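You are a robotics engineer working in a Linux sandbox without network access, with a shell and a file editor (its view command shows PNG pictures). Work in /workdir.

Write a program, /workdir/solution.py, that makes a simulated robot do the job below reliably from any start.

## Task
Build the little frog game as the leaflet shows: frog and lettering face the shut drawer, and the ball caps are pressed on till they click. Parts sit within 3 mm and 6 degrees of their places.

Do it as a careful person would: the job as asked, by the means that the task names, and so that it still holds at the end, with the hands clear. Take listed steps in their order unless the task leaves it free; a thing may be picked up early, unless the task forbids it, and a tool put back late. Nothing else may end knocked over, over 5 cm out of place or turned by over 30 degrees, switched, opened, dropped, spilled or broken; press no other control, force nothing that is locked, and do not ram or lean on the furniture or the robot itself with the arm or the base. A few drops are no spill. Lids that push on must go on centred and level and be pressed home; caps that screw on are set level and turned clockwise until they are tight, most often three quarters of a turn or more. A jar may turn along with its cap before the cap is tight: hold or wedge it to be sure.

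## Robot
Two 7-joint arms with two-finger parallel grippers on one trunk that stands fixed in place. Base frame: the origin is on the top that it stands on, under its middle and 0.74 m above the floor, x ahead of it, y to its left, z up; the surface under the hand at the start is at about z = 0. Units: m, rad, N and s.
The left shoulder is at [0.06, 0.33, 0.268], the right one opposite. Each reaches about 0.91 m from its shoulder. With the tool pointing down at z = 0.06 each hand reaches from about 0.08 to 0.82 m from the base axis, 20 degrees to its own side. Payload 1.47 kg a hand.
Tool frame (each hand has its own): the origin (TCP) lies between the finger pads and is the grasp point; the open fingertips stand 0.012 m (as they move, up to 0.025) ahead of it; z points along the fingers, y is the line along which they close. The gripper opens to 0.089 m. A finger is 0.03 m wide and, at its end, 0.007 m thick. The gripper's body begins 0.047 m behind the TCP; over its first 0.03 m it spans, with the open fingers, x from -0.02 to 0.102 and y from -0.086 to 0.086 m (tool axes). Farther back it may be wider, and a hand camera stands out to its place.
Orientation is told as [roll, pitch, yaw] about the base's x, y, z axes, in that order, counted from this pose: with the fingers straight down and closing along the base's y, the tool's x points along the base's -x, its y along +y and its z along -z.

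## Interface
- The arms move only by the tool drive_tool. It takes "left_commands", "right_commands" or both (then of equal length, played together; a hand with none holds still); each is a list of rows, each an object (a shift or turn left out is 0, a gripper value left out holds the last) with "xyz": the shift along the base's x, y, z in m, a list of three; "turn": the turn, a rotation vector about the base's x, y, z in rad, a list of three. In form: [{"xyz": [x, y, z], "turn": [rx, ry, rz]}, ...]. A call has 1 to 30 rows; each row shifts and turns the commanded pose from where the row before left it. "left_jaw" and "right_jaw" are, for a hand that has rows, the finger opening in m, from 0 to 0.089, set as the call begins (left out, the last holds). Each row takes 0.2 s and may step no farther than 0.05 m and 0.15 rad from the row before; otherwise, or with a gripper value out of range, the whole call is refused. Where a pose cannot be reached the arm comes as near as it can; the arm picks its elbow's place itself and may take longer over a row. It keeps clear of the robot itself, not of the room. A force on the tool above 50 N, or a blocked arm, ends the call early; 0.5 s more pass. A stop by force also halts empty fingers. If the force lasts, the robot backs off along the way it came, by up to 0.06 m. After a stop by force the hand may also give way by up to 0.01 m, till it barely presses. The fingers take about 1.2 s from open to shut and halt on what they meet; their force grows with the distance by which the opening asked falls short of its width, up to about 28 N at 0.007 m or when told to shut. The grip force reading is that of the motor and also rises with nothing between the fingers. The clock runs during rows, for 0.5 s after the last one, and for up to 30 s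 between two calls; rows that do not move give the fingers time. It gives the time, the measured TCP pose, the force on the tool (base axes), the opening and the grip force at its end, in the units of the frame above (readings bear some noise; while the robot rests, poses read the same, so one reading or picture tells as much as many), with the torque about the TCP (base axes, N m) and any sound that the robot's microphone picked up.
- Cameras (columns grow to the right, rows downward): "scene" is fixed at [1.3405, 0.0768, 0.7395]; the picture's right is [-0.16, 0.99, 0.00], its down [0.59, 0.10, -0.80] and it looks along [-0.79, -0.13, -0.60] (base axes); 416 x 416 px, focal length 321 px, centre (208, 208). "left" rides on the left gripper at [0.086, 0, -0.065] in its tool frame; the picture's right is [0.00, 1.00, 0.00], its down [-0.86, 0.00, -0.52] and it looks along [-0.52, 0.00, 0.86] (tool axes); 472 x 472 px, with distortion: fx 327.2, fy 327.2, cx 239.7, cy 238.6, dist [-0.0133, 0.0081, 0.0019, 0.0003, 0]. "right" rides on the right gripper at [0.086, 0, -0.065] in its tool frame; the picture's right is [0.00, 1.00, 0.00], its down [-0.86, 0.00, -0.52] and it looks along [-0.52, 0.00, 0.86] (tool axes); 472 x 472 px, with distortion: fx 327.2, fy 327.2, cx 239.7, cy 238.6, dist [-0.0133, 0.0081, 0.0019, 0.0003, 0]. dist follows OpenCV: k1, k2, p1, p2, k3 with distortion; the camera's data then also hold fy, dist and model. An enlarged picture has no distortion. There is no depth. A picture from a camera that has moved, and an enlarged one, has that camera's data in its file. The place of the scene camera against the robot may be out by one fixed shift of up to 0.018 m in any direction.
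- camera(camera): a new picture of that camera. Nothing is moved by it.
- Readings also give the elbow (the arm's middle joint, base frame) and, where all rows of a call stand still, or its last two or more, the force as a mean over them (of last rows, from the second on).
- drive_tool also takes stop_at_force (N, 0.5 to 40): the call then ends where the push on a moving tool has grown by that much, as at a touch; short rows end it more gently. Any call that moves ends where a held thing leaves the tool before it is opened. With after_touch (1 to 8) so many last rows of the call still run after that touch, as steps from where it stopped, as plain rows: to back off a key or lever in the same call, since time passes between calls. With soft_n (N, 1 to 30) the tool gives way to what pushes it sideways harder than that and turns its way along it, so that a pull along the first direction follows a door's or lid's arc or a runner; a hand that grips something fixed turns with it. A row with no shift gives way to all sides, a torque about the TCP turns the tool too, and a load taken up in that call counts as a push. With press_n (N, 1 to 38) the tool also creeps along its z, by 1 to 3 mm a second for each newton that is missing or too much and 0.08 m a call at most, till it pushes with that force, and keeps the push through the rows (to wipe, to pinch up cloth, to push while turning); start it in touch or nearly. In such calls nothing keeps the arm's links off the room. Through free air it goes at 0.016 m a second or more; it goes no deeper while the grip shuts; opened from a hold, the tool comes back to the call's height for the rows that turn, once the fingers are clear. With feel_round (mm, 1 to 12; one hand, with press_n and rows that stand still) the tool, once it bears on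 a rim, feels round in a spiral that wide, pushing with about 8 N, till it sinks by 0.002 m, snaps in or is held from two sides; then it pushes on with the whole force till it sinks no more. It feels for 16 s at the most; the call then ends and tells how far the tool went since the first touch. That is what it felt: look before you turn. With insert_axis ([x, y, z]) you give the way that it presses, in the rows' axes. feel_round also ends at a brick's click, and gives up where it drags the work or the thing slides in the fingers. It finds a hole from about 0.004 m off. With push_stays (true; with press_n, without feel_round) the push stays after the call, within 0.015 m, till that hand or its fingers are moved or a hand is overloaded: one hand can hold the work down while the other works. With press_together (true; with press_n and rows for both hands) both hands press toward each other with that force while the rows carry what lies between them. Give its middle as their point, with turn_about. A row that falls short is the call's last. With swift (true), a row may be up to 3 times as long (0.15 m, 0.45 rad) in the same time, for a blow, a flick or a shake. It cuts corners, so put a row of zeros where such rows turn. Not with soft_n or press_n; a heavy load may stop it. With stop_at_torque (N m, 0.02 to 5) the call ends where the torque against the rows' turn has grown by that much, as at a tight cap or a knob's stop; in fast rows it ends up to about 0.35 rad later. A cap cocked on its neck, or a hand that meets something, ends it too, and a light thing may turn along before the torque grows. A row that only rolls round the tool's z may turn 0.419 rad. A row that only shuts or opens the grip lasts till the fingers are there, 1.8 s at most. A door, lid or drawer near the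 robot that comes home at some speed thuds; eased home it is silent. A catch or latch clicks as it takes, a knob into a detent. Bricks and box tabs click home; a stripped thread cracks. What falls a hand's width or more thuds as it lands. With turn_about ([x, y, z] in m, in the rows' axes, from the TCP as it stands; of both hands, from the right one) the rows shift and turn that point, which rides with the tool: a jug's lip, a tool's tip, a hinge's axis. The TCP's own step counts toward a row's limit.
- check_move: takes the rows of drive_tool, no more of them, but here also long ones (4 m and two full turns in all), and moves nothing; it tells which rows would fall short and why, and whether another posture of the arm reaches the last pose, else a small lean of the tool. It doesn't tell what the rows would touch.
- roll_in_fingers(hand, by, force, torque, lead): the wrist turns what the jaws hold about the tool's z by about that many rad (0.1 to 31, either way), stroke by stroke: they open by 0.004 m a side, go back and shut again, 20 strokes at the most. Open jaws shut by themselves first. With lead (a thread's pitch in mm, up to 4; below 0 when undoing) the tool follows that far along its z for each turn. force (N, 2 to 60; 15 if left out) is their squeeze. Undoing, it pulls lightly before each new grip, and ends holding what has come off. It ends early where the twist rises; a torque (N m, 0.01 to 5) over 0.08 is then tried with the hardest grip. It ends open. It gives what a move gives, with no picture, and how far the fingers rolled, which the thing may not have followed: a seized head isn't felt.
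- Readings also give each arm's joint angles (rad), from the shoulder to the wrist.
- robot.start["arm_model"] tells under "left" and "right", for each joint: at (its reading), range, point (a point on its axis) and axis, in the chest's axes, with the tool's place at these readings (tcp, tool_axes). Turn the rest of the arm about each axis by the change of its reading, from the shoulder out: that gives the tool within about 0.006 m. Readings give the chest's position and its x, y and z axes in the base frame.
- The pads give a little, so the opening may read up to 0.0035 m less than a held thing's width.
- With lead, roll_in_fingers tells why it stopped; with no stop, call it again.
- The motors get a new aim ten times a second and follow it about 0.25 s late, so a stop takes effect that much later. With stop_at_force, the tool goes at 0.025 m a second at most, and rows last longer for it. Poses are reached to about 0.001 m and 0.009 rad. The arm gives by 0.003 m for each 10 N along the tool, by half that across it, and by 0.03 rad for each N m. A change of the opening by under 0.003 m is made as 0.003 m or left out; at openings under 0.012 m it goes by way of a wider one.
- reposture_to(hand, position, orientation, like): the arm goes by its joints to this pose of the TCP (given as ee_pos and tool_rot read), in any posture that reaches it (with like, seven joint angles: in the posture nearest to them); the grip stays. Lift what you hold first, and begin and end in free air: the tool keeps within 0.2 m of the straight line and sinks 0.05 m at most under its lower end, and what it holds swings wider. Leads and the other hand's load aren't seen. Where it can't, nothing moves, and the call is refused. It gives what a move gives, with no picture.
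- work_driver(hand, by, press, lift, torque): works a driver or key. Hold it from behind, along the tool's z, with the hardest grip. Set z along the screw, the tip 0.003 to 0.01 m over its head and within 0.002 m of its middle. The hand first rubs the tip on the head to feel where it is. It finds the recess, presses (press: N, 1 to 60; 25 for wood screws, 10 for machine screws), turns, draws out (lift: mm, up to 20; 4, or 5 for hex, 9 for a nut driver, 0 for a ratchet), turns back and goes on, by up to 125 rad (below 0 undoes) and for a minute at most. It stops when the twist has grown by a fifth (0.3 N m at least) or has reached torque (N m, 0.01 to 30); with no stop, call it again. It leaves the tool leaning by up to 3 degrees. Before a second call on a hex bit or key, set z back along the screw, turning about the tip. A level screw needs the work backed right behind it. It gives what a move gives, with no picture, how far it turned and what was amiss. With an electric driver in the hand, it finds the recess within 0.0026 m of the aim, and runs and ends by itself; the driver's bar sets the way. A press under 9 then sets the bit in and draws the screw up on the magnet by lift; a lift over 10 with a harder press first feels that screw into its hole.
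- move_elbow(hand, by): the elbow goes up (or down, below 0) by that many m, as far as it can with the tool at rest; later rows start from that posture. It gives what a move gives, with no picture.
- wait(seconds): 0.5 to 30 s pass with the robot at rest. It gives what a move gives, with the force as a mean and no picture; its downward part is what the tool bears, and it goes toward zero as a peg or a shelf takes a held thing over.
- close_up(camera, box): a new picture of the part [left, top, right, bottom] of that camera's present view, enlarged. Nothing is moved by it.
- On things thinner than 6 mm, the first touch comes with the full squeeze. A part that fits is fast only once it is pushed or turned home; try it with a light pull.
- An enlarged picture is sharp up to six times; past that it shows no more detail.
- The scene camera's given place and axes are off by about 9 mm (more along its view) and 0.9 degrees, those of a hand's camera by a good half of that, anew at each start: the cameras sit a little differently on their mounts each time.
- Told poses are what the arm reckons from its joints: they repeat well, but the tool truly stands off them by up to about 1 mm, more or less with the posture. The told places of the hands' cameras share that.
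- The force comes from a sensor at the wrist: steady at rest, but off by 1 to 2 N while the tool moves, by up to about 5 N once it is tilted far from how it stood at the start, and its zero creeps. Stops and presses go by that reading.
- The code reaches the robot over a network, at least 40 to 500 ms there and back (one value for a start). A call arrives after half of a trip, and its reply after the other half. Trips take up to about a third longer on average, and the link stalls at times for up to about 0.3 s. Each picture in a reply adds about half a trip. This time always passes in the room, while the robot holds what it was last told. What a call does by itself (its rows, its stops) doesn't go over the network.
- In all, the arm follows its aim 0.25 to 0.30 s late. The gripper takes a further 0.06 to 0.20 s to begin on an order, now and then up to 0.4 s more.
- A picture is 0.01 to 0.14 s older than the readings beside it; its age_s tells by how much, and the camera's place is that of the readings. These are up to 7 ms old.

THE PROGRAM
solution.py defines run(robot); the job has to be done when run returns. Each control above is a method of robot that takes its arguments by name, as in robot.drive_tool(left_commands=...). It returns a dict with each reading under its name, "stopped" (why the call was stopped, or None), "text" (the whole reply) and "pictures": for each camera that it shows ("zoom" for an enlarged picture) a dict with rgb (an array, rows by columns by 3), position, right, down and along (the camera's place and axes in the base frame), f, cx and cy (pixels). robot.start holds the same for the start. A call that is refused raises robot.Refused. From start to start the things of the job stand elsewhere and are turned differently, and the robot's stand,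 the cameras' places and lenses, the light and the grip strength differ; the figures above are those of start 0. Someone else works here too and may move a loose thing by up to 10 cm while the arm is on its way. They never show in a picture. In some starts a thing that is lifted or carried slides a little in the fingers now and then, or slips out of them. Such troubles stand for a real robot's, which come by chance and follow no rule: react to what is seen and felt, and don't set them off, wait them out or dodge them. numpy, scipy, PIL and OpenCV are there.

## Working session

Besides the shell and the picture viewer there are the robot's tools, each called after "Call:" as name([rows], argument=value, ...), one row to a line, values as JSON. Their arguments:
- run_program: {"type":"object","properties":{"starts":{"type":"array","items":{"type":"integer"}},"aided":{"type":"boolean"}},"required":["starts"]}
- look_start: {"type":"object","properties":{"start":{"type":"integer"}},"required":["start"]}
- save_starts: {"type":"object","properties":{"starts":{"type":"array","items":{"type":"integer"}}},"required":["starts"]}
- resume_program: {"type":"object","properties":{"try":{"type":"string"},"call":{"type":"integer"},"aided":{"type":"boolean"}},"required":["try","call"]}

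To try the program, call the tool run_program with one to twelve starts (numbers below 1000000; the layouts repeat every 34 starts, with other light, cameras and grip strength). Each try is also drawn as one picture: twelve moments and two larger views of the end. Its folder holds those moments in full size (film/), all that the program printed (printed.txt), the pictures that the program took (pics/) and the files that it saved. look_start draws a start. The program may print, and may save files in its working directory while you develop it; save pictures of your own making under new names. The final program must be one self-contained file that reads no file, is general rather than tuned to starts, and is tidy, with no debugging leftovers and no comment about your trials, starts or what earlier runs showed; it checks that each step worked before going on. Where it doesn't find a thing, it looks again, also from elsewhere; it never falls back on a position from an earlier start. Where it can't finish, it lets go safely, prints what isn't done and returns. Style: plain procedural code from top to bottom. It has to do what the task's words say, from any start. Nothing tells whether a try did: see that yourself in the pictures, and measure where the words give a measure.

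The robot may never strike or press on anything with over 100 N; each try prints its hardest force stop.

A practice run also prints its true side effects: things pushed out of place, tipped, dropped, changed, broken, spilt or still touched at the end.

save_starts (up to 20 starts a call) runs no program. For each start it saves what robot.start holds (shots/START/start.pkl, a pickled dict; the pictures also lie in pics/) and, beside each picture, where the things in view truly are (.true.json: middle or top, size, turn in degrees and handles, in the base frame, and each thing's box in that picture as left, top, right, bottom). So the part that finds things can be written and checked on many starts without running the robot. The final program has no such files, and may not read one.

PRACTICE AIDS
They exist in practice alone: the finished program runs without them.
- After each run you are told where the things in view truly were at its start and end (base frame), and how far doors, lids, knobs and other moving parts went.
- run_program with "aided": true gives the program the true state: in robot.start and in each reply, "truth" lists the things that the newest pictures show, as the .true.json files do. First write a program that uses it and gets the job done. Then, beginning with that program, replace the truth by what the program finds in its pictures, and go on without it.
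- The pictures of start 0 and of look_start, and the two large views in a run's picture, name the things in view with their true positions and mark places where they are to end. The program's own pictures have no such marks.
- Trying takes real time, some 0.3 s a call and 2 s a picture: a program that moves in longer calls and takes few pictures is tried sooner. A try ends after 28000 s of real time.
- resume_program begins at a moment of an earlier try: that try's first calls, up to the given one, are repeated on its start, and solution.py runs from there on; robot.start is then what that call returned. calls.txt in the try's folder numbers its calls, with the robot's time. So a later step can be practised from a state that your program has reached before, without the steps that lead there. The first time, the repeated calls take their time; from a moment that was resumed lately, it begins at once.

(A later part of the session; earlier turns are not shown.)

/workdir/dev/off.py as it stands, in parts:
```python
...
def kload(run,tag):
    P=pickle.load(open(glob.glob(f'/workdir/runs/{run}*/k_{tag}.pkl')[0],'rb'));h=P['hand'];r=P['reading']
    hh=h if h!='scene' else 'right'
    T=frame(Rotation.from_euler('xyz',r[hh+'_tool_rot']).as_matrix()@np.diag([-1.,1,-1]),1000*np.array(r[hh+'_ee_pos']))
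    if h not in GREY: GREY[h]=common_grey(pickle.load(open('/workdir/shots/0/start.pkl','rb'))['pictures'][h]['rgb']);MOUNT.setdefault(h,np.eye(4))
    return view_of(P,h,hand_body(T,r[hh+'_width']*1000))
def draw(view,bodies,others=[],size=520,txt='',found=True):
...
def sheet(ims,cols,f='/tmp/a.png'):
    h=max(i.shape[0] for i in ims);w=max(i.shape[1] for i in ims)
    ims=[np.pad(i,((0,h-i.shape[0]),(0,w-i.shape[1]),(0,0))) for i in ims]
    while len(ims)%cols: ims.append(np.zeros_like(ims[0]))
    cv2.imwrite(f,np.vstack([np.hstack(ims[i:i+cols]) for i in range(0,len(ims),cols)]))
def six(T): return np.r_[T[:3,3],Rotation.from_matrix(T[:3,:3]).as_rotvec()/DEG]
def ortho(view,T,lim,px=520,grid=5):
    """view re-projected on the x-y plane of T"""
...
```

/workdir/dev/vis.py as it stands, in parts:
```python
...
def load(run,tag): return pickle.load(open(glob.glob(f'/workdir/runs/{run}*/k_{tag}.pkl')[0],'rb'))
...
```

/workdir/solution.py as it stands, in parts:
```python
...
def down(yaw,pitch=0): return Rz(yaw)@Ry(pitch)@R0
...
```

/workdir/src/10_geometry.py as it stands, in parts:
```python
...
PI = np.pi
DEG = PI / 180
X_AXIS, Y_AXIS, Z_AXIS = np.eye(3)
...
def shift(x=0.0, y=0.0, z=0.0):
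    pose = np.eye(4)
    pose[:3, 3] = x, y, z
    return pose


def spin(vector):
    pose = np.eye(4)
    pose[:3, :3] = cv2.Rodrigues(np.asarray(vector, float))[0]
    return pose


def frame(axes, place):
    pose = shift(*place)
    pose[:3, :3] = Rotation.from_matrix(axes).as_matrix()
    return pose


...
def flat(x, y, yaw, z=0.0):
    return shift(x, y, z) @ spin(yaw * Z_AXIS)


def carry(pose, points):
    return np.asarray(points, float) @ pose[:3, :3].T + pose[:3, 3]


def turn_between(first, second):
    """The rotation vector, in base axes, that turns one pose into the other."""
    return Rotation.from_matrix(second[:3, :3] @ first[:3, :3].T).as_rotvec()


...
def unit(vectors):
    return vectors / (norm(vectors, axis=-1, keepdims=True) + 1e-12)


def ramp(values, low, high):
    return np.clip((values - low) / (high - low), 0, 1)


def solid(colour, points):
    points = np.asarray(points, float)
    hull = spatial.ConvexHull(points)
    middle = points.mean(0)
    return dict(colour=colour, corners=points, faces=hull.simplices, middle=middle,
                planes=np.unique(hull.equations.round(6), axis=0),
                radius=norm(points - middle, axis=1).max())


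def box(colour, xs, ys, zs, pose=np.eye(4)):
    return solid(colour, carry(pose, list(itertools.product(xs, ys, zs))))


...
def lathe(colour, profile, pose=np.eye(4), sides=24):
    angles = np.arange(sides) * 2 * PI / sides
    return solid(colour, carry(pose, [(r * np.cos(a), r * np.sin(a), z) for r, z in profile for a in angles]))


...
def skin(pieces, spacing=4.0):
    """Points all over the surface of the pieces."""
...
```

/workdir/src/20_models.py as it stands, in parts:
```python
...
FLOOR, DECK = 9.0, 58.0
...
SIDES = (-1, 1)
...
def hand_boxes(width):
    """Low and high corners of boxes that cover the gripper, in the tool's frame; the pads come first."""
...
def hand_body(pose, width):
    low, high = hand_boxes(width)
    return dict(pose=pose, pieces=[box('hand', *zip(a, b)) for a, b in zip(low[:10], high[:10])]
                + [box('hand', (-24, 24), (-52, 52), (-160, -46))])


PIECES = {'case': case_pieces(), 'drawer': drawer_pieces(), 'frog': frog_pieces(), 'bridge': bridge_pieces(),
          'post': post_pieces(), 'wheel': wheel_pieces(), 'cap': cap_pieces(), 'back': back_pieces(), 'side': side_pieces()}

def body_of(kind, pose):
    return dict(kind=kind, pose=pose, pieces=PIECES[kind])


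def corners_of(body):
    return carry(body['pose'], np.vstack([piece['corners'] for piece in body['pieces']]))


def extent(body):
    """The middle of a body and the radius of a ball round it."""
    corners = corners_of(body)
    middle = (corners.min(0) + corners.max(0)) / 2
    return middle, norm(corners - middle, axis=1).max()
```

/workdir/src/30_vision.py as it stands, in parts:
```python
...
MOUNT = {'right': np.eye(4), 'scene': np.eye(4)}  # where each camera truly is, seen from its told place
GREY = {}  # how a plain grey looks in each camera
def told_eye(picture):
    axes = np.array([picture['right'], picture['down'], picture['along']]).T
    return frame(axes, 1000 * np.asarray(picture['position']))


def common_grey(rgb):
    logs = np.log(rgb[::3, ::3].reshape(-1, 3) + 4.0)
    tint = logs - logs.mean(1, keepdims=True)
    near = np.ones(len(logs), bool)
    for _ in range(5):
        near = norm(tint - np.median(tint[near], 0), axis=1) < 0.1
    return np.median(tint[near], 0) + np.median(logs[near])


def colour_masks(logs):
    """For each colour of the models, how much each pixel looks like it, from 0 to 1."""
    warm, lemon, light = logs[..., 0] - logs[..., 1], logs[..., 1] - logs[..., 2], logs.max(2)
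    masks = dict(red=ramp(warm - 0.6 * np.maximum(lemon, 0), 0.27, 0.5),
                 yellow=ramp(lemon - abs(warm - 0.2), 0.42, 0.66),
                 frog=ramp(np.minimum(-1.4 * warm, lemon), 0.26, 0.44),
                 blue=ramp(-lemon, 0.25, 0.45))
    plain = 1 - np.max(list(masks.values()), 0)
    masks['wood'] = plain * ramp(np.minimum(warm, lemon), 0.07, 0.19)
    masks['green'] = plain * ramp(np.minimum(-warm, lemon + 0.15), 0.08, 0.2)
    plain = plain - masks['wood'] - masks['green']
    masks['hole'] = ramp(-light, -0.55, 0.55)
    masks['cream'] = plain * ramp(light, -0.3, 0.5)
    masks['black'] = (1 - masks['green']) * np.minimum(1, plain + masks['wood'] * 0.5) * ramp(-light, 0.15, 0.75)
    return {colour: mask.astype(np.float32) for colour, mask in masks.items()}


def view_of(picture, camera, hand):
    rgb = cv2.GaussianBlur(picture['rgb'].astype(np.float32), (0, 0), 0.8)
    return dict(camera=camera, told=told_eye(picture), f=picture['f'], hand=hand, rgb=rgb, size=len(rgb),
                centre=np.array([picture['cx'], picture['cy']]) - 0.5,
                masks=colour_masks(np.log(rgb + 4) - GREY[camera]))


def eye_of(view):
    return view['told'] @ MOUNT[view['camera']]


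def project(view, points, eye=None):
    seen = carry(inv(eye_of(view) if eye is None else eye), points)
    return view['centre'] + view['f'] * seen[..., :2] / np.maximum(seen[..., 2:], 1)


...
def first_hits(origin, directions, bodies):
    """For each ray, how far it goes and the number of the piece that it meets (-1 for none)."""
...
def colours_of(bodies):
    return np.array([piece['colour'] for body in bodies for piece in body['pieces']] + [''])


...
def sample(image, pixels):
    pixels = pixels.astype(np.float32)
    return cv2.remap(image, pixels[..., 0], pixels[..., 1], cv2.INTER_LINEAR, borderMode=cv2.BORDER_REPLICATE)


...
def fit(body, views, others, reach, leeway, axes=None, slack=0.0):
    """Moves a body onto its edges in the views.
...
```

View /tmp/a.png

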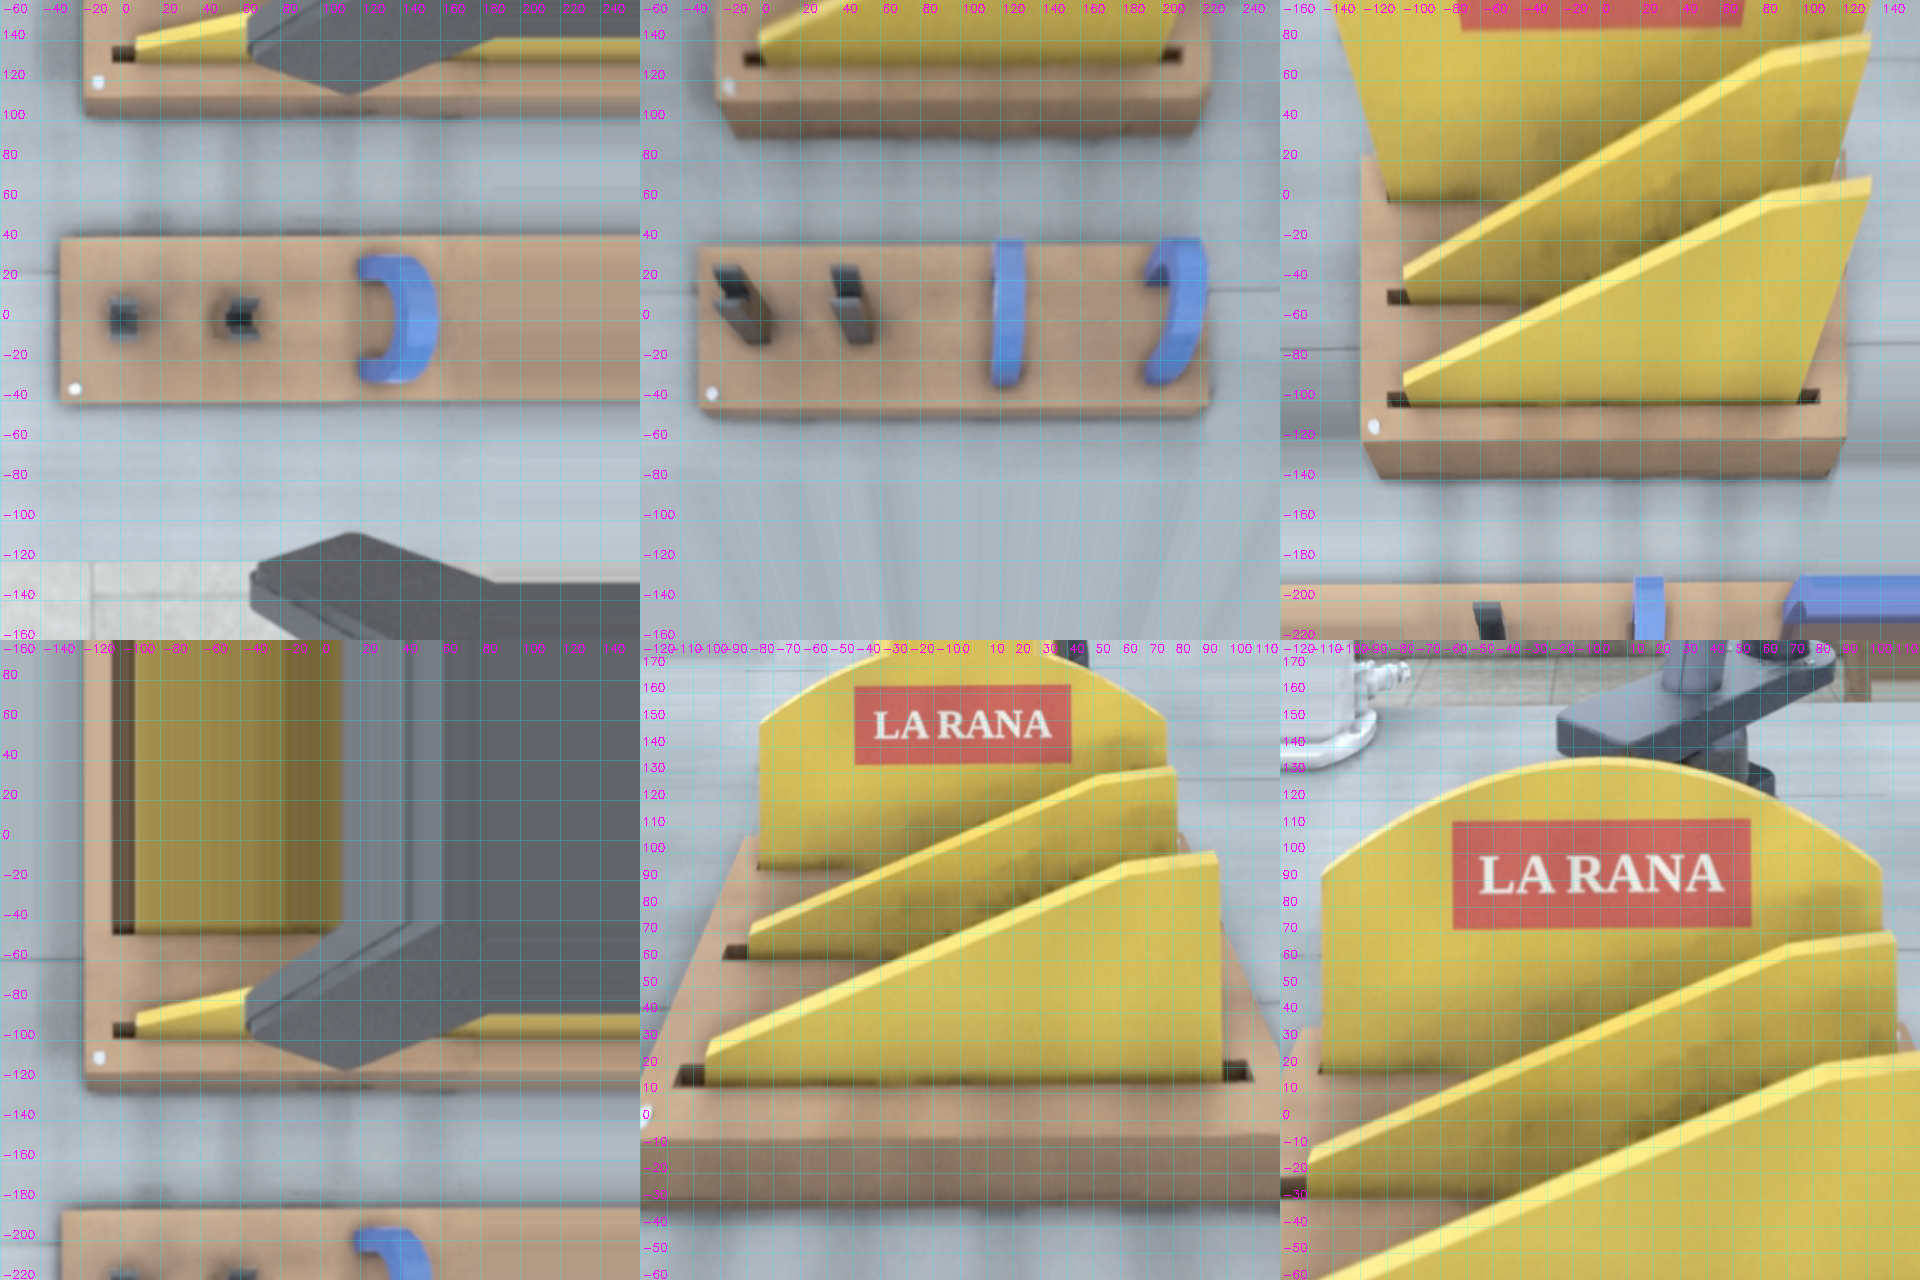

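```bash
cd /workdir; cat > /tmp/t.py <<'E'
exec(open('/workdir/dev/off.py').read())
V={t:kload('009',t) for t in 'pTw pAw pBw sAw sA sA0 sA1'.split()}
ims=[]
for t in ('sAw','pBw'):
  for z in (0,50,100):
    ims.append(ortho(V[t],shift(0,0,z),(-160,160,-160,160),520,20))
sheet(ims,3)
E
python /tmp/t.py
```

```text
(no output)
```

View /tmp/a.png

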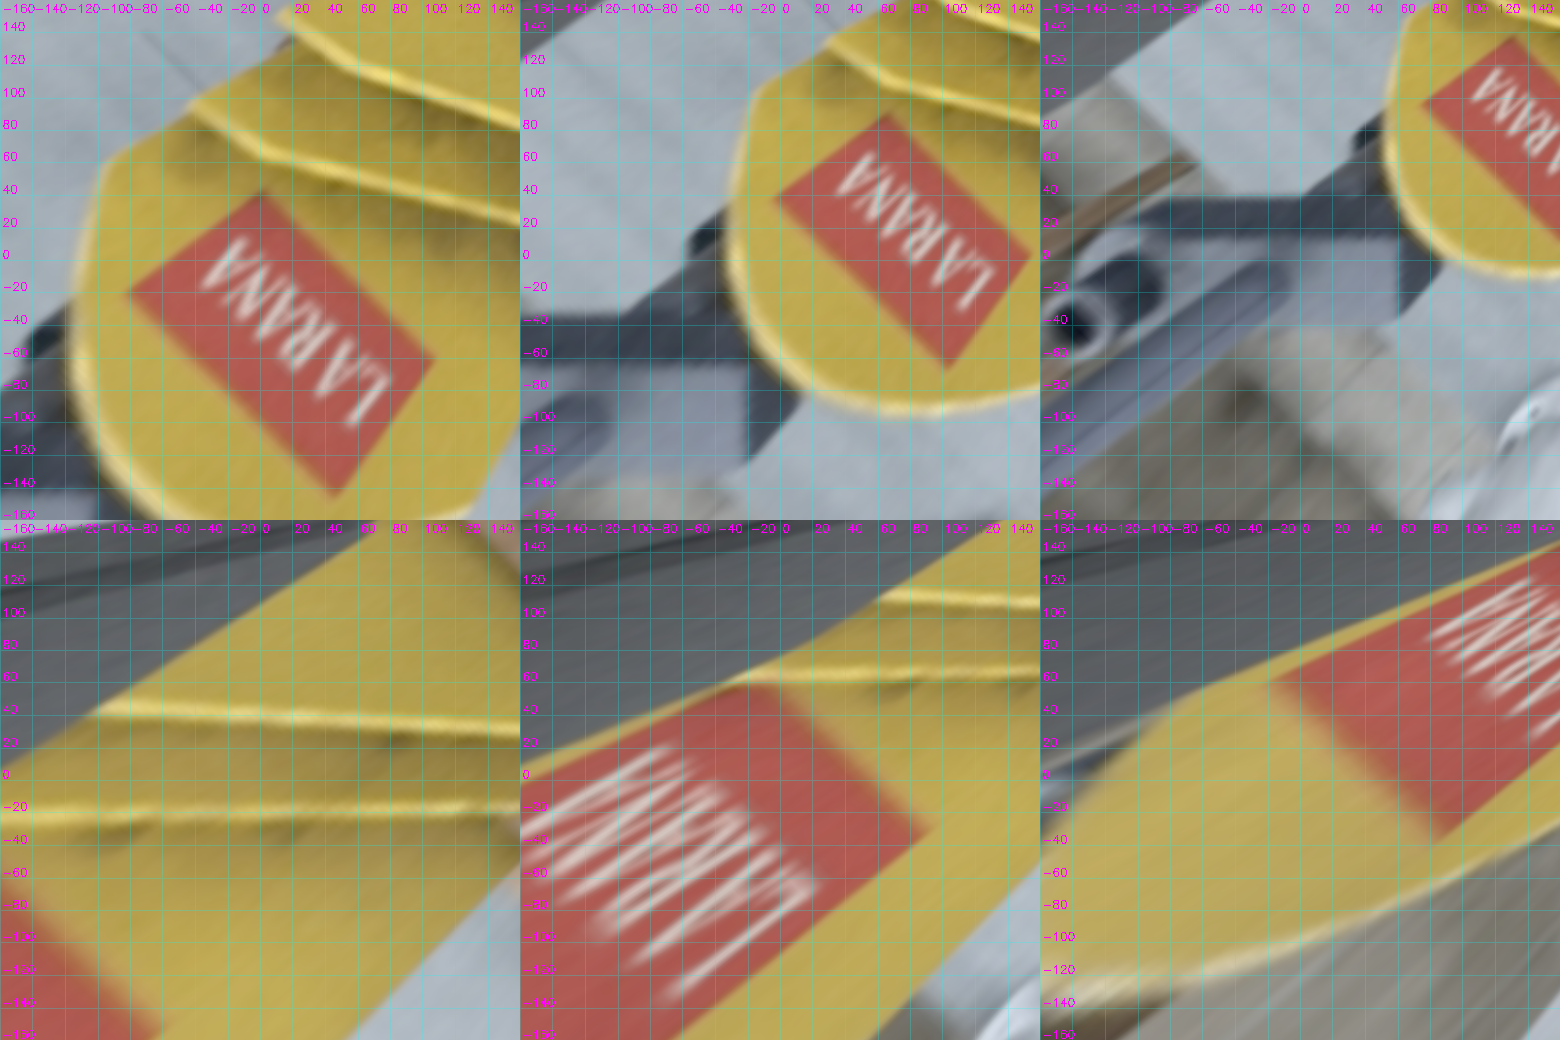

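```bash
cd /workdir
python - <<'E'
import re
p='/workdir/src/20_models.py';s=open(p).read()
s=s.replace('''

def body_of(kind, pose):''','''PIECES['peg rack'] = [box('wood', (-127.5, 127.5), (-41, 41), (0, 15))]
PIECES['board rack'] = [box('wood', (-120, 120), (-70, 70), (0, 22))]
PIECES['leaflet'] = [solid('paper', [(x, y, z) for x in (-215, 215) for y, z in ((0, 0), (135, 268), (195, 0))])]
PIECES['robot'] = [box('steel', (-120, 85), (-33, 33), (0, 112)), lathe('steel', [(20, 0), (20, 500)])]
PIECES['robot'] += [lathe('steel', [(68, 0), (68, 330)], shift(60, s * 330)) for s in SIDES]

SLOTS = {'peg rack': [('post', flat(x, 0, 0, 15)) for x in (-97.5, -47.5)] + [('bridge', flat(x, 0, PI / 2, 15)) for x in (22.5, 97.5)],
         'board rack': [('back', shift(0, 50, 4))] + [('side', shift(0, y, 4)) for y in (0, -50)]}


def body_of(kind, pose):''')
open(p,'w').write(s)
E
cat > src/50_motion.py <<'E'


# ---------------------------------------------------------------- moving

class Failed(Exception):
    """A step didn't work out."""


ARM = {}  # the robot, its last reading, the tool's pose, and the part in the hand with its pose in the tool's frame
WORLD = {}  # every known thing, by name
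SKINS = {kind: skin(pieces, 5.0 if kind not in ('leaflet', 'robot') else 9.0) for kind, pieces in PIECES.items()}
DOWN = spin(PI * Y_AXIS)
CRUISE = 215.0  # what is carried this high passes over everything but the leaflet


def note(reading):
    axes = Rotation.from_euler('xyz', reading['right_tool_rot']).as_matrix() @ DOWN[:3, :3]
    ARM.update(reading=reading, tool=frame(axes, 1000 * np.array(reading['right_ee_pos'])),
               width=1000 * reading['right_width'], force=np.array(reading['right_force']))
    return reading['stopped']


def forward(joints, side='right'):
    """Tool poses for rows of joint angles, with the direction of each joint's axis and a point on it."""
    model = ARM['start']['arm_model'][side]
    poses = np.tile(shift(*1000 * np.array(ARM['start']['chest position'])), (len(joints), 1, 1))
    axes, points = [], []
    for axis, point, angles in zip(unit(np.array(model['axis'])), 1000 * np.array(model['point']), (np.array(joints) - model['at']).T):
        axes.append(poses[:, :3, :3] @ axis)
        points.append(poses[:, :3, :3] @ point + poses[:, :3, 3])
        cross = np.cross(np.eye(3), axis)
        step = np.tile(np.eye(4), (len(joints), 1, 1))
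        step[:, :3, :3] += np.multiply.outer(np.sin(angles), cross) + np.multiply.outer(1 - np.cos(angles), cross @ cross)
        step[:, :3, 3] = point - step[:, :3, :3] @ point
        poses = poses @ step
    return poses @ frame(np.transpose(model['tool_axes']), 1000 * np.array(model['tcp'])), np.stack(axes, 1), np.stack(points, 1)


def postures(poses):
    """The joint angles, elbow up, for each of the tool poses, and the room that they leave to the arm's limits."""
    poses = np.array(poses)
    joints = np.tile([0, 0.2, 0, 1.5, 0, 1.3, 0], (len(poses), 1))
    joints[:, 0] = np.arctan2(*(poses[:, :2, 3] - ARM['shoulder'][:2]).T[::-1])
    roll = forward(joints)[0][:, :3, :3].transpose(0, 2, 1) @ poses[:, :3, :3]
    joints[:, 6] = np.arctan2(roll[:, 1, 0] - roll[:, 0, 1], roll[:, 0, 0] + roll[:, 1, 1])
    for _ in range(14):
        now, axes, points = forward(joints)
        turn = now[:, :3, :3].transpose(0, 2, 1), poses[:, :3, :3].transpose(0, 2, 1)
        error = np.c_[(poses - now)[:, :3, 3] / 300, np.cross(*turn).sum(1) / 2]
        slopes = np.concatenate([np.cross(axes, now[:, None, :3, 3] - points) / 300, axes], 2)
        slopes[:, 2] = 0
        step = (slopes @ np.linalg.solve(slopes.transpose(0, 2, 1) @ slopes + 1e-4 * np.eye(6), error[..., None]))[..., 0]
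        joints += step / np.maximum(1, 2 * abs(step).max(1, keepdims=True))
    joints[:, 6] = (joints[:, 6] + PI) % (2 * PI) - PI
    low, high = np.array(ARM['start']['arm_model']['right']['range']).T
    low = np.maximum(low + 0.08, [-9, -9, -9, 0.68, -2.2, 0.2, -9])
    high = np.minimum(high - 0.08, [9, 9, 9, 2.85, 2.2, 2.4, 9])
    room = np.minimum(joints - low, high - joints).min(1)
    return joints, np.where(norm(error, axis=1) < 0.002, room, -1)


def obstacles(*left_out):
    return np.vstack([carry(body['pose'], SKINS[body['kind']]) for name, body in WORLD.items()
                      if name not in left_out and name != ARM['held']])


def box_gap(points, pose, low, high, limit):
    """The least distance from the points to any of the boxes, counted up to the limit."""
    local = carry(inv(pose), points)
    local = local[((local > low.min(0) - limit) & (local < high.max(0) + limit)).all(1)][:, None]
    return np.sqrt((np.maximum(np.maximum(low - local, local - high), 0) ** 2).sum(2).min(initial=limit ** 2))


def arm_gap(points, joints):
    """The least distance from the arm's links to the points."""
    chain = forward([joints])[2][0, [3, 4, 6]]
    chain = np.vstack([chain[0] + (ARM['shoulder'] - chain[0]) / 2, chain])
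    points = points[(points[:, 2] > chain[:, 2].min() - 100) & (norm(points[:, :2] - ARM['shoulder'][:2], axis=1) > 70)]
    gaps = [norm(points - a - np.outer(np.clip((points - a) @ (b - a) / norm(b - a) ** 2, 0, 1), b - a), axis=1).min(initial=999)
            for a, b in zip(chain, chain[1:])]
    return min(gaps) - 58


def moving_boxes():
    """The boxes of the hand, and one round what it holds."""
    low, high = hand_boxes(ARM['width'])
    if ARM['held']:
        corners = corners_of(dict(WORLD[ARM['held']], pose=ARM['hold']))
        low, high = np.vstack([low, corners.min(0)]), np.vstack([high, corners.max(0)])
    return low, high


def lowest(poses, low, high):
    """The height of the lowest corner of the boxes, at each of the poses."""
    ups = np.array(poses)[..., 2, None, :3]
    return np.minimum(ups * low, ups * high).sum(-1).min(-1) + np.array(poses)[..., 2, 3]


def drive(poses, pace=45.0, **options):
    """Takes the tool through the poses, by at most pace mm a row. Gives the reason if it was stopped."""
    rows, last = [], ARM['tool']
    for pose in poses:
        move, turn = pose[:3, 3] - last[:3, 3], turn_between(last, pose)
        count = int(max(norm(move), norm(turn) * 320) / pace) + 1
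        rows += [dict(xyz=(move / count / 1000).tolist(), turn=(turn / count).tolist())] * count
        last = pose
    for first in range(0, len(rows), 30):
        if note(ARM['robot'].drive_tool(right_commands=rows[first:first + 30], **options)):
            break
    return ARM['reading']['stopped']


def stay(rows=2, **options):
    return note(ARM['robot'].drive_tool(right_commands=[{}] * rows, **options))


def set_jaw(width):
    stay(2, right_jaw=float(np.clip(width, 0, 89)) / 1000)
    for _ in range(4):
        before = ARM['width']
        stay(1)
        if abs(ARM['width'] - before) < 0.3:
            break


def raised(pose, height):
    """The pose lifted till all of the hand is at that height, and drawn in as far as the arm's reach asks."""
    pose = shift(z=max(0, height - lowest(pose, *moving_boxes()))) @ pose
    inward = unit((ARM['shoulder'] - pose[:3, 3]) * [1, 1, 0])
    options = [shift(*inward * step) @ pose for step in (0, 15, 30, 50, 75, 100, 140, 180, -30, -60, -100)]
    return options[np.argmax(postures(options)[1] > -0.06)]


def route(stations):
    """Poses and joint angles on the way through the stations, along which the joints turn evenly."""
    joints = postures(stations)[0]
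    if abs(joints[0, 6] - ARM['reading']['right_joint angles'][6]) > PI:
        joints[0, 6] -= 2 * PI * np.sign(joints[0, 6])
    poses, angles = [], []
    for k in range(1, len(stations)):
        start, goal = stations[k - 1], stations[k]
        joints[k, 6] -= 2 * PI * np.sign(joints[k, 6]) * (abs(joints[k, 6] - joints[k - 1, 6]) > 5.5 and k == 1)
        count = int(max(abs(joints[k] - joints[k - 1]).max() / 0.08, norm(goal[:3, 3] - start[:3, 3]) / 35)) + 1
        between = np.linspace(joints[k - 1], joints[k], count + 1)[1:]
        leg = forward(between)[0]
        line = np.linspace(start[:3, 3], goal[:3, 3], count + 1)[1:]
        leg[:, 2, 3] = line[:, 2]
        if norm(goal[:2, 3] - start[:2, 3]) < 150:
            leg[:, :3, 3] = line
        leg[-1] = goal
        poses += list(leg)
        angles += list(between)
    return poses, angles


def thinned(poses):
    """As few of the poses as rows of full length need."""
    kept = [ARM['tool']]
    for pose, following in zip(poses, poses[1:]):
        if norm(following[:3, 3] - kept[-1][:3, 3]) > 44 or norm(turn_between(kept[-1], following)) > 0.137:
            kept.append(pose)
    return kept[1:] + poses[-1:]


def travel(goal, **options):
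    """Takes the tool through free air to the goal: up, over and down."""
    points, boxes, start = obstacles(), moving_boxes(), ARM['tool']
    near = norm(goal[:2, 3] - start[:2, 3]) < 30 and norm(turn_between(start, goal)) < 0.35
    best = -np.inf, None
    for height in [0] * int(near) + [CRUISE, CRUISE + 50, CRUISE + 100]:
        poses, joints = route([start, raised(start, height), raised(goal, height), goal])
        gaps = np.array([min(box_gap(points, pose, *boxes, 25), arm_gap(points, angles)) for pose, angles in zip(poses, joints)])
        ends = np.minimum(*(norm(np.array(poses)[:, :3, 3] - end[:3, 3], axis=1) for end in (start, goal)))
        spare = (gaps - np.clip(ends / 6 - 1, 0.5, 20)).min()
        if spare > best[0]:
            best = spare, poses
        if spare >= 0:
            break
    if best[0] < -15:
        raise Failed('there is no free way for the hand')
    stopped = drive(thinned(best[1]), **options)
    if not stopped and not at(goal):
        stopped = drive([goal])
    if stopped or not at(goal):
        raise Failed(f'the hand did not arrive ({stopped or "out of reach"})')


def at(pose):
    return norm(pose[:3, 3] - ARM['tool'][:3, 3]) < 3 and norm(turn_between(pose, ARM['tool'])) < 0.03


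def park_left_arm():
    for swing in (-0.9, -1.6, -2.3):
        joints = [swing, 0.35, 0, 0.9, 0, 1.5, -1]
        pose = forward([joints], 'left')[0][0]
        angles = Rotation.from_matrix((pose @ DOWN)[:3, :3]).as_euler('xyz')
        note(ARM['robot'].reposture_to(hand='left', position=(pose[:3, 3] / 1000).tolist(), orientation=angles.tolist(), like=joints))


def look(camera='right', middle=None, radius=None):
    """A new view, enlarged round a ball if one is given."""
    lens = ARM['start']['pictures'][camera]
    size = len(lens['rgb'])
    centre, half = np.full(2, size / 2), size / 2
    if middle is not None:
        eye = ARM['tool'] @ ARM['lens'] if camera == 'right' else told_eye(lens)
        spot = carry(inv(eye @ MOUNT[camera]), middle)
        depth = max(spot[2], 1)
        half = np.clip(lens['f'] * radius * norm(spot) / depth ** 2, size / 12, size / 2)
        centre = np.clip([lens['cx'], lens['cy']] + lens['f'] * spot[:2] / depth, half, size - half)
    left, top, side = int(centre[0] - half), int(centre[1] - half), int(2 * half)
    picture = ARM['robot'].close_up(camera=camera, box=[left, top, left + side, top + side])['pictures']['zoom']
    if camera == 'right':
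        ARM['tool'] = told_eye(picture) @ inv(ARM['lens'])
    return view_of(picture, camera, hand_body(ARM['tool'], ARM['width']))


def begin(robot):
    ARM.update(robot=robot, start=robot.start, held=None, hold=None)
    note(robot.start)
    poses, _, points = forward([robot.start['arm_model']['right']['at']])
    ARM.update(shoulder=points[0, 0], lens=inv(poses[0]) @ told_eye(robot.start['pictures']['right']))
    WORLD.clear()
    WORLD['robot'] = body_of('robot', np.eye(4))
    for camera in MOUNT:
        MOUNT[camera] = np.eye(4)
        GREY[camera] = table_grey(robot.start['pictures'][camera])
E
python - <<'E'
p='/workdir/src/30_vision.py';s=open(p).read()
a=s.index('def common_grey');b=s.index('def colour_masks')
s=s[:a]+'''def table_grey(picture):
    """The commonest colour of the table's top ahead of the robot, as logarithms."""
    seen = carry(inv(told_eye(picture)), level_grid((450, -200, 0), 300, 8).reshape(-1, 3))
    pixels = ([picture['cx'], picture['cy']] + picture['f'] * seen[:, :2] / seen[:, 2:]).astype(int)
    pixels = pixels[(seen[:, 2] > 0) & (pixels.min(1) >= 0) & (pixels.max(1) < len(picture['rgb']))]
    logs = np.log(picture['rgb'][pixels[:, 1], pixels[:, 0]] + 4.0)
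    tint = logs - logs.mean(1, keepdims=True)
    near = np.ones(len(logs), bool)
    for _ in range(5):
        distance = norm(tint - np.median(tint[near], 0), axis=1)
        near = distance < max(0.1, np.quantile(distance, 0.2))
    return np.median(tint[near], 0) + np.median(logs[near])


'''+s[b:]
open(p,'w').write(s)
p='/workdir/src/10_geometry.py';s=open(p).read()
s=s.replace('''def solid(colour''','''def level_grid(middle, reach, step):
    steps = np.arange(-int(reach / step), int(reach / step) + 1) * step
    return np.stack(np.meshgrid(steps, steps, [0], indexing='ij'), -1)[:, :, 0] + np.asarray(middle, float)


def solid(colour''')
open(p,'w').write(s)
E
cat > src/40_search.py <<'E'


# ---------------------------------------------------------------- searching

WORKPLACE = (450.0, -150.0)
MARKS = {'case': 'green', 'drawer': 'wood', 'board rack': 'yellow', 'peg rack': 'blue', 'frog': 'frog', 'wheel': 'red', 'cap': 'red',
         'bridge': 'blue', 'post': 'black', 'back': 'yellow', 'side': 'yellow'}
UPS = {'cap': [X_AXIS, Z_AXIS]}


def resting(kind, up):
    """The pose of a thing that rests on the table with that direction up and its middle over the origin."""
    turn = frame(Rotation.align_vectors([Z_AXIS], [up])[0].as_matrix(), (0, 0, 0))
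    corners = corners_of(body_of(kind, turn))
    return shift(*-(corners.min(0) + corners.max(0))[:2] / 2, 0 if kind == 'case' else -corners[:, 2].min()) @ turn


def filled(kind, pose):
    """A body, with the parts in its slots if it is a rack."""
    extra = [solid(piece['colour'], carry(slot, piece['corners'])) for part, slot in SLOTS.get(kind, []) for piece in PIECES[part]]
    return dict(kind=kind, pose=pose, pieces=PIECES[kind] + extra)


def rectified(view, grid, colours, others):
    """Where a view has a free sight of the points of a level grid, and its masks of the colours there."""
    eye = eye_of(view)
    pixels, ways = project(view, grid), (grid - eye[:3, 3]).reshape(-1, 3)
    bodies = others + [view['hand']]
    reach, which = first_hits(eye[:3, 3], unit(ways), bodies)
    free = (reach > norm(ways, axis=1)) & ~np.isin(colours_of(bodies)[which], colours) & (ways @ eye[:3, 2] > 0)
    free = ndimage.binary_erosion(free.reshape(grid.shape[:2]), border_value=1) & (pixels.min(2) > 0) & (pixels.max(2) < view['size'] - 1)
    blur = max(0.3, 0.4 * norm(grid[0, 1] - grid[0, 0]) * view['f'] / norm(ways, axis=1).mean())
    return free.astype(np.float32), {c: free * sample(cv2.GaussianBlur(view['masks'][c], (0, 0), blur), pixels) for c in colours}


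def spots(kind, views, others, count):
    """The places on the table where the views best agree on the colour of this kind of thing."""
    middle, radius = extent(filled(kind, resting(kind, UPS.get(kind, [Z_AXIS])[0])))
    step = 5.0 if radius < 60 else 10.0
    grid = level_grid((*WORKPLACE, min(middle[2], 35)), 600, step)
    seen, votes = np.full(grid.shape[:2], 0.4), np.zeros(grid.shape[:2])
    for view in views:
        free, masks = rectified(view, grid, [MARKS[kind]], others)
        weight = ramp(-unit(grid - eye_of(view)[:3, 3])[..., 2], 0.3, 0.7)
        seen, votes = seen + free * weight, votes + masks[MARKS[kind]] * weight
    share = ndimage.gaussian_filter((votes / seen) ** 2, 0.4 * radius / step)
    peaks = np.argwhere((share == ndimage.maximum_filter(share, int(radius / step) | 1)) & (share > 0.004))
    return [grid[i, j] for i, j in sorted(peaks, key=lambda peak: -share[tuple(peak)])[:count]]


def guesses(kind, views, others, near, reach, rests):
    """Slides the thing's picture, in each rest pose and turn, over the views; gives (overlap, pose), the best first."""
    model = filled(kind, rests[0])
    middle, radius = extent(model)
    middle, step = np.r_[near[:2], min(middle[2], DECK)], radius / 13
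    colours = sorted(set(colours_of([model])) & set(views[0]['masks']) - {'cream'})
    numbers = np.array([colours.index(colour) if colour in colours else -1 for colour in colours_of([model])])
    sights = []
    for view in views:
        origin = eye_of(view)[:3, 3]
        window = level_grid(middle, 1.15 * radius / max(0.5, unit(origin - middle)[2]), step)
        free, masks = rectified(view, level_grid(middle, (len(window) // 2 + int(reach / step) + 0.5) * step, step), colours, others)
        if free.mean() > 0.15:
            sights.append((origin, unit(window.reshape(-1, 3) - origin), len(window), free, masks, sum(masks.values())))
    found = []
    for rest, yaw in itertools.product(rests if sights else [], np.arange(0, 360, 12) * DEG):
        pose = flat(*middle[:2], yaw) @ rest
        common, total = 0, 0
        for origin, ways, size, free, masks, coloured in sights:
            which = first_hits(origin, ways, [dict(model, pose=pose)])[1].reshape(size, size)
            slide = lambda image, shape: cv2.matchTemplate(image.astype(np.float32), shape.astype(np.float32), cv2.TM_CCORR)
            common = common + sum(slide(masks[colour], numbers[which] == k) for k, colour in enumerate(colours))
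            total = total + slide(0.1 + 0.9 * free, numbers[which] >= 0) + slide(coloured, ndimage.binary_dilation(which >= 0, iterations=3))
        overlap = 2 * common / (total + 1)
        cell = np.array(np.unravel_index(overlap.argmax(), overlap.shape))
        found.append((overlap.max(), shift(*(cell - len(overlap) // 2) * step) @ pose))
    return sorted(found, key=lambda guess: -guess[0])


def on_table(reach):
    """The leeway of a thing that rests on the table."""
    return reach, reach, 0.2, 0.001, 0.001, 0.2


def locate(kind, views, others, near, reach, rests=None, slack=0.3):
    """The best fit of this kind of thing within reach of a place; its merit joins outline and colours."""
    rests = rests or [resting(kind, up) for up in UPS.get(kind, [Z_AXIS])]
    model = filled(kind, rests[0])
    band = max(4, extent(model)[1] / 7)
    best, tried = dict(model, merit=0.0, score=0.0), []
    for overlap, pose in guesses(kind, views, others, near, reach, rests):
        if len(tried) == 4 or overlap < 0.2 or overlap + 1 < 2 * best['merit']:
            break
        if all(norm(turn_between(pose, other)) > 0.7 for other in tried):
            tried.append(pose)
            body = fit(dict(model, pose=pose), views, others, band, on_table(band), slack=slack)
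            body.update(overlap=overlap, merit=(overlap + body['score']) / 2)
            best = max(best, body, key=lambda each: each['merit'])
    return best
E
cat > dev/build.py <<'E'
import glob,sys
s=''.join(open(f).read() for f in sorted(glob.glob('/workdir/src/[0-9]*.py')))
for f in sys.argv[1:]: s+='\n\n'+open('/workdir/dev/'+f+'.py').read()
compile(s,'solution.py','exec');open('/workdir/solution.py','w').write(s);print(len(s.split('\n')),'lines')
E
sed -i "s/GREY\[h\]=common_grey(pickle.load(open('\/workdir\/shots\/0\/start.pkl','rb'))\['pictures'\]\[h\]\['rgb'\])/GREY[h]=table_grey(pickle.load(open('\/workdir\/shots\/0\/start.pkl','rb'))['pictures'][h])/" dev/off.py
cat >> dev/off.py <<'E'
class FakeRobot:
    def __init__(s,n): s.start=pickle.load(open(f'/workdir/shots/{n}/start.pkl','rb'))
KIND={'game case':'case','score drawer':'drawer','frog':'frog','ball cap':'cap','mill wheel':'wheel','mill post':'post','bridge':'bridge','back board':'back','side board':'side','leaflet':'leaflet'}
def true_body(t):
    k=KIND[t['name']];c=1000*np.array(t['centre']);T=flat(c[0],c[1],t['yaw']*DEG,c[2])
    if k=='leaflet': return body_of(k,flat(c[0],c[1],t['yaw']*DEG)@shift(0,-96.5,0))
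    if k=='cap' and t['tilt']>45: T=T@spin(PI/2*Y_AXIS)
    co=corners_of(body_of(k,np.eye(4)));m=(co.min(0)+co.max(0))/2
    if k=='case': m[2]=88.5
    return body_of(k,T@shift(*-m))
def truth_of(n):
    return [true_body(t) for t in json.load(open(f'/workdir/shots/{n%34}/pics/000_scene.true.json'))['things']]
E
cat > /tmp/t.py <<'E'
exec(open('/workdir/dev/off.py').read())
ims=[]
for n in range(0,34):
    begin(FakeRobot(n));tr=truth_of(n)
    v=view_of(ARM['start']['pictures']['scene'],'scene',hand_body(ARM['tool'],89))
    v2=view_of(ARM['start']['pictures']['right'],'right',hand_body(ARM['tool'],89))
    t0=time.time()
    sp=spots('case',[v,v2],[],3)
    c=max([locate('case',[v],[],s,120,slack=.3) for s in sp],key=lambda b:b['merit'])
    t=[b for b in tr if b['kind']=='case'][0]
    print(n,'%.1fs'%(time.time()-t0),np.array(sp)[:,:2].ravel(),'merit %.2f %.2f'%(c.get('overlap',0),c['score']),six(inv(t['pose'])@c['pose'])[[0,1,5]],GREY['scene']-GREY['scene'].mean(),GREY['right']-GREY['right'].mean())
    if n<12: ims.append(draw(v,[c],size=416))
sheet(ims,4)
t0=time.time();print(postures([ARM['tool']]),time.time()-t0,ARM['lens'])
E
python /tmp/t.py
```

```text
0 0.5s [ 350.   30.  550.  -80.  150. -110.] merit 0.28 0.95 [  2.23 -11.59  -0.36] [-0.08  0.01  0.07] [-0.06  0.    0.06]
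1 0.5s [ 490. -160.  160. -100.  320.   90.] merit 0.29 0.96 [-20.04   2.76   0.45] [-0.01 -0.    0.01] [-0.04  0.01  0.03]
2 0.3s [ 530. -100.  160. -130.] merit 0.30 0.95 [  2.01 -30.65  -0.23] [-0.04 -0.01  0.06] [-0.06 -0.01  0.07]
3 0.2s [ 540. -100.  210.   70.] merit 0.28 0.96 [10.69  4.41  0.13] [-0.  0. -0.] [-0.    0.01 -0.01]
4 0.4s [ 210. -120.  470. -150.  250.  110.] merit 0.24 0.95 [8.55 8.45 0.56] [-0.05 -0.    0.05] [-0.02 -0.    0.02]
5 0.2s [ 450. -190.  200.  -10.] merit 0.00 0.00 [ 332.37  298.1  -130.  ] [-0.01  0.    0.  ] [ 0.07  0.02 -0.09]
6 0.3s [ 500. -120.  280.   10.] merit 0.25 0.95 [11.37 13.66 -0.01] [-0.    0.02 -0.02] [ 0.04  0.02 -0.05]
7 0.4s [ 470. -210.  300. -520.] merit 0.28 0.66 [26.02  8.66  1.02] [-0.01  0.01  0.  ] [-0.09  0.02  0.07]
8 0.4s [ 410. -230.  100.  -90.  340. -600.] merit 0.29 0.95 [16.58 12.72 -0.13] [-0.08  0.    0.08] [-0.05 -0.    0.05]
9 0.5s [ 410.   90.  530. -110.  190.    0.] merit 0.26 0.95 [-34.92   2.27   0.36] [-0.03  0.02  0.02] [ 0.01 -0.   -0.01]
10 0.2s [ 530. -140.] merit 0.31 0.92 [-6.59 -3.73 -0.59] [-0.08 -0.01  0.09] [-0.06 -0.01  0.07]
11 0.4s [ 520. -150.  250.  130.] merit 0.28 0.86 [14.19 32.72  1.57] [-0.03  0.01  0.02] [-0.04  0.02  0.02]
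12 0.1s [420. -20.] merit 0.32 0.95 [-38.12  16.31  -0.68] [ 0.01 -0.01 -0.  ] [ 0.02 -0.01 -0.01]
13 0.5s [ 490. -260.  190. -110.  380.   30.] merit 0.29 0.95 [-21.83 -14.61   0.09] [-0.   -0.01  0.01] [-0.04 -0.01  0.05]
14 0.3s [ 490. -170.] merit 0.29 0.94 [ 1.34 -7.46 -0.5 ] [-0.02  0.    0.02] [-0.01  0.01  0.  ]
15 0.3s [490. -50.] merit 0.30 0.90 [ 30.5  -39.08  -0.34] [ 0.  0. -0.] [ 0.   -0.01  0.  ]
16 0.3s [ 420. -100.] merit 0.28 0.94 [ 20.13 -32.44   1.15] [-0.01  0.02 -0.01] [-0.    0.02 -0.02]
17 0.4s [ 480. -200.  310.   60.] merit 0.25 0.90 [31.95 17.05 -1.27] [ 0.02  0.01 -0.03] [ 0.01  0.01 -0.03]
18 0.4s [ 520. -110.  360. -530.] merit 0.26 0.91 [13.63 -3.14 -0.16] [ 0.02  0.02 -0.04] [ 0.02  0.01 -0.04]
19 0.4s [ 320.   40.  550. -150.  160. -140.] merit 0.27 0.96 [ 5.16 -5.51  1.04] [ 0. -0.  0.] [-0.01  0.    0.01]
20 0.4s [ 590. -160.  430.  110.] merit 0.26 0.92 [ 2.67 -4.12  0.63] [-0.03 -0.01  0.04] [-0.07  0.    0.07]
21 0.3s [ 410. -180.   40.  -70.] merit 0.31 0.95 [12.25 12.31 -0.5 ] [-0.   -0.01  0.01] [-0.02 -0.01  0.03]
22 0.6s [ 260. -230.  460. -160.] merit 0.26 0.93 [ 21.01 -29.53  -0.12] [-0.02  0.01  0.01] [ 0.03  0.01 -0.04]
23 0.2s [ 530. -160.] merit 0.27 0.95 [-10.65  18.26  -0.62] [-0.02  0.    0.02] [-0.03  0.01  0.02]
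24 0.4s [ 520. -150.  120.  -50.] merit 0.28 0.95 [  8.02 -15.8    0.19] [-0.01  0.02 -0.01] [-0.01  0.02 -0.01]
25 0.2s [ 370. -250.  150. -130.] merit 0.00 0.00 [ 373.    141.98 -140.  ] [-0.    0.01 -0.  ] [-0.01 -0.01  0.02]
26 0.5s [ 520.  -10.  250. -230.  140.  -10.] merit 0.28 0.95 [ 2.71 22.18 -0.71] [-0.03  0.    0.03] [-0.02  0.01  0.02]
27 0.5s [570.  40. 350. 170. 160.   0.] merit 0.26 0.95 [-4.16 25.49 -1.11] [-0.    0.01 -0.01] [-0.01  0.    0.01]
28 0.3s [460.  10.] merit 0.28 0.84 [-12.8    0.84   0.03] [-0.12  0.02  0.1 ] [-0.04  0.01  0.03]
29 0.3s [ 600. -140.  280.   30.] merit 0.27 0.97 [-1.17 -7.23 -1.08] [ 0.03  0.02 -0.05] [ 0.03  0.01 -0.04]
30 0.1s [ 540. -100.] merit 0.28 0.96 [-0.88 14.56 -0.22] [ 0.01 -0.01 -0.01] [-0.08  0.01  0.07]
31 0.3s [ 480. -170.  110.  -70.] merit 0.28 0.97 [25.45  9.36  0.73] [-0.02  0.01  0.01] [ 0.01  0.   -0.01]
32 0.2s [490. -80.] merit 0.34 0.94 [-18.97 -47.16  -0.25] [-0.03  0.01  0.02] [-0.01  0.01  0.  ]
33 0.4s [ 440.   40.  430. -500.] merit 0.22 0.75 [13.36 46.3   0.17] [ 0.    0.01 -0.01] [ 0.03  0.01 -0.05]
(array([[ 0.26, -0.45,  0.  ,  2.15,  0.  ,  1.44, -2.88]]), array([0.09])) 0.008200407028198242 [[ -0.    -0.86  -0.52  86.32]
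 [  1.    -0.    -0.     1.39]
 [ -0.    -0.52   0.86 -64.58]
 [  0.     0.     0.     1.  ]]
```

```bash
cd /workdir; python - <<'E'
p='/workdir/src/40_search.py';s=open(p).read()
s=s.replace("""    return free.astype(np.float32), {c: free * sample(cv2.GaussianBlur(view['masks'][c], (0, 0), blur), pixels) for c in colours}
""","""    masks = {colour: cv2.GaussianBlur(ramp(view['masks'][colour], 0.5, 0.85), (0, 0), blur) for colour in colours}
    return free.astype(np.float32), {colour: free * sample(mask, pixels) for colour, mask in masks.items()}
""")
s=s.replace(" - {'cream'})",")").replace("sum(masks.values())))","np.max(list(masks.values()), 0)))")
open(p,'w').write(s)
E
sed -i 's/,GREY\[.scene.\]-GREY.*$/)/' /tmp/t.py; python /tmp/t.py
```

```text
0 0.9s [ 350.   30.  550.  -80.  150. -110.] merit 0.63 0.95 [  2.23 -11.59  -0.36]
1 0.8s [ 490. -160.  320.   90.  160.  -90.] merit 0.62 0.96 [-20.04   2.76   0.45]
2 0.5s [ 530. -100.  150. -130.] merit 0.65 0.95 [  2.01 -30.65  -0.23]
3 0.4s [ 540. -100.  210.   70.] merit 0.63 0.96 [10.69  4.41  0.13]
4 0.8s [ 210. -120.  470. -150.  260.  110.] merit 0.66 0.95 [8.55 8.45 0.56]
5 0.5s [ 460. -180.  200.  -10.] merit 0.61 0.97 [15.51  4.51 -0.8 ]
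6 0.5s [ 500. -120.  160.   20.] merit 0.58 0.95 [11.4  13.66 -0.  ]
7 0.6s [ 470. -210.  300. -520.] merit 0.58 0.69 [  28.2     6.26 -179.18]
8 0.8s [ 410. -230.  100.  -90.  350. -600.] merit 0.67 0.95 [16.58 12.72 -0.13]
9 0.8s [ 410.   90.  520. -130.  180.    0.] merit 0.64 0.95 [-34.93   2.29   0.36]
10 0.3s [ 530. -140.] merit 0.69 0.92 [-6.59 -3.73 -0.59]
11 0.6s [ 540. -140.  240.  140.] merit 0.63 0.86 [14.26 32.79  1.57]
12 0.1s [410. -10.] merit 0.62 0.95 [-38.09  16.36  -0.7 ]
13 0.9s [ 480. -270.  190. -110.  380.   30.] merit 0.65 0.95 [-21.83 -14.62   0.09]
14 0.3s [ 490. -170.] merit 0.61 0.94 [ 1.34 -7.46 -0.5 ]
15 0.3s [490. -50.] merit 0.63 0.90 [ 30.44 -39.07  -0.28]
16 0.3s [ 410. -100.] merit 0.65 0.94 [ 20.13 -32.45   1.14]
17 0.6s [ 490. -190.  310.   60.] merit 0.62 0.90 [31.95 17.06 -1.27]
18 0.3s [ 520. -110.] merit 0.64 0.91 [13.63 -3.14 -0.16]
19 0.9s [ 320.   40.  160. -140.  540. -160.] merit 0.65 0.96 [ 5.15 -5.5   1.04]
20 0.6s [ 590. -160.  430.  110.] merit 0.65 0.92 [ 2.67 -4.12  0.63]
21 0.3s [ 410. -180.   30.  -70.] merit 0.60 0.95 [12.26 12.32 -0.51]
22 0.5s [ 260. -230.  460. -160.] merit 0.64 0.93 [ 21.   -29.53  -0.1 ]
23 0.2s [ 530. -160.] merit 0.66 0.95 [-10.65  18.26  -0.62]
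24 0.5s [ 520. -150.  130.  -50.] merit 0.65 0.95 [  8.02 -15.8    0.19]
25 0.6s [ 370. -250.  150. -130.] merit 0.51 0.96 [  2.53 -15.63  -0.02]
26 0.7s [ 510.    0.  250. -230.  140.  -10.] merit 0.62 0.95 [ 2.71 22.18 -0.72]
27 0.9s [570.  40. 350. 170. 170.   0.] merit 0.58 0.95 [-4.16 25.5  -1.11]
28 0.3s [470.  10.] merit 0.60 0.85 [-12.82   0.83   0.03]
29 0.6s [ 600. -140.  280.   30.] merit 0.65 0.97 [-1.17 -7.23 -1.08]
30 0.2s [ 540. -100.] merit 0.65 0.96 [-0.88 14.56 -0.22]
31 0.5s [ 480. -170.  110.  -70.] merit 0.64 0.97 [25.45  9.36  0.73]
32 0.3s [480. -90.] merit 0.63 0.94 [-18.96 -47.14  -0.25]
33 0.3s [440.  40.] merit 0.47 0.75 [13.36 46.3   0.17]
(array([[ 0.26, -0.45,  0.  ,  2.15,  0.  ,  1.44, -2.88]]), array([0.09])) 0.00854349136352539 [[ -0.    -0.86  -0.52  86.32]
 [  1.    -0.    -0.     1.39]
 [ -0.    -0.52   0.86 -64.58]
 [  0.     0.     0.     1.  ]]
```

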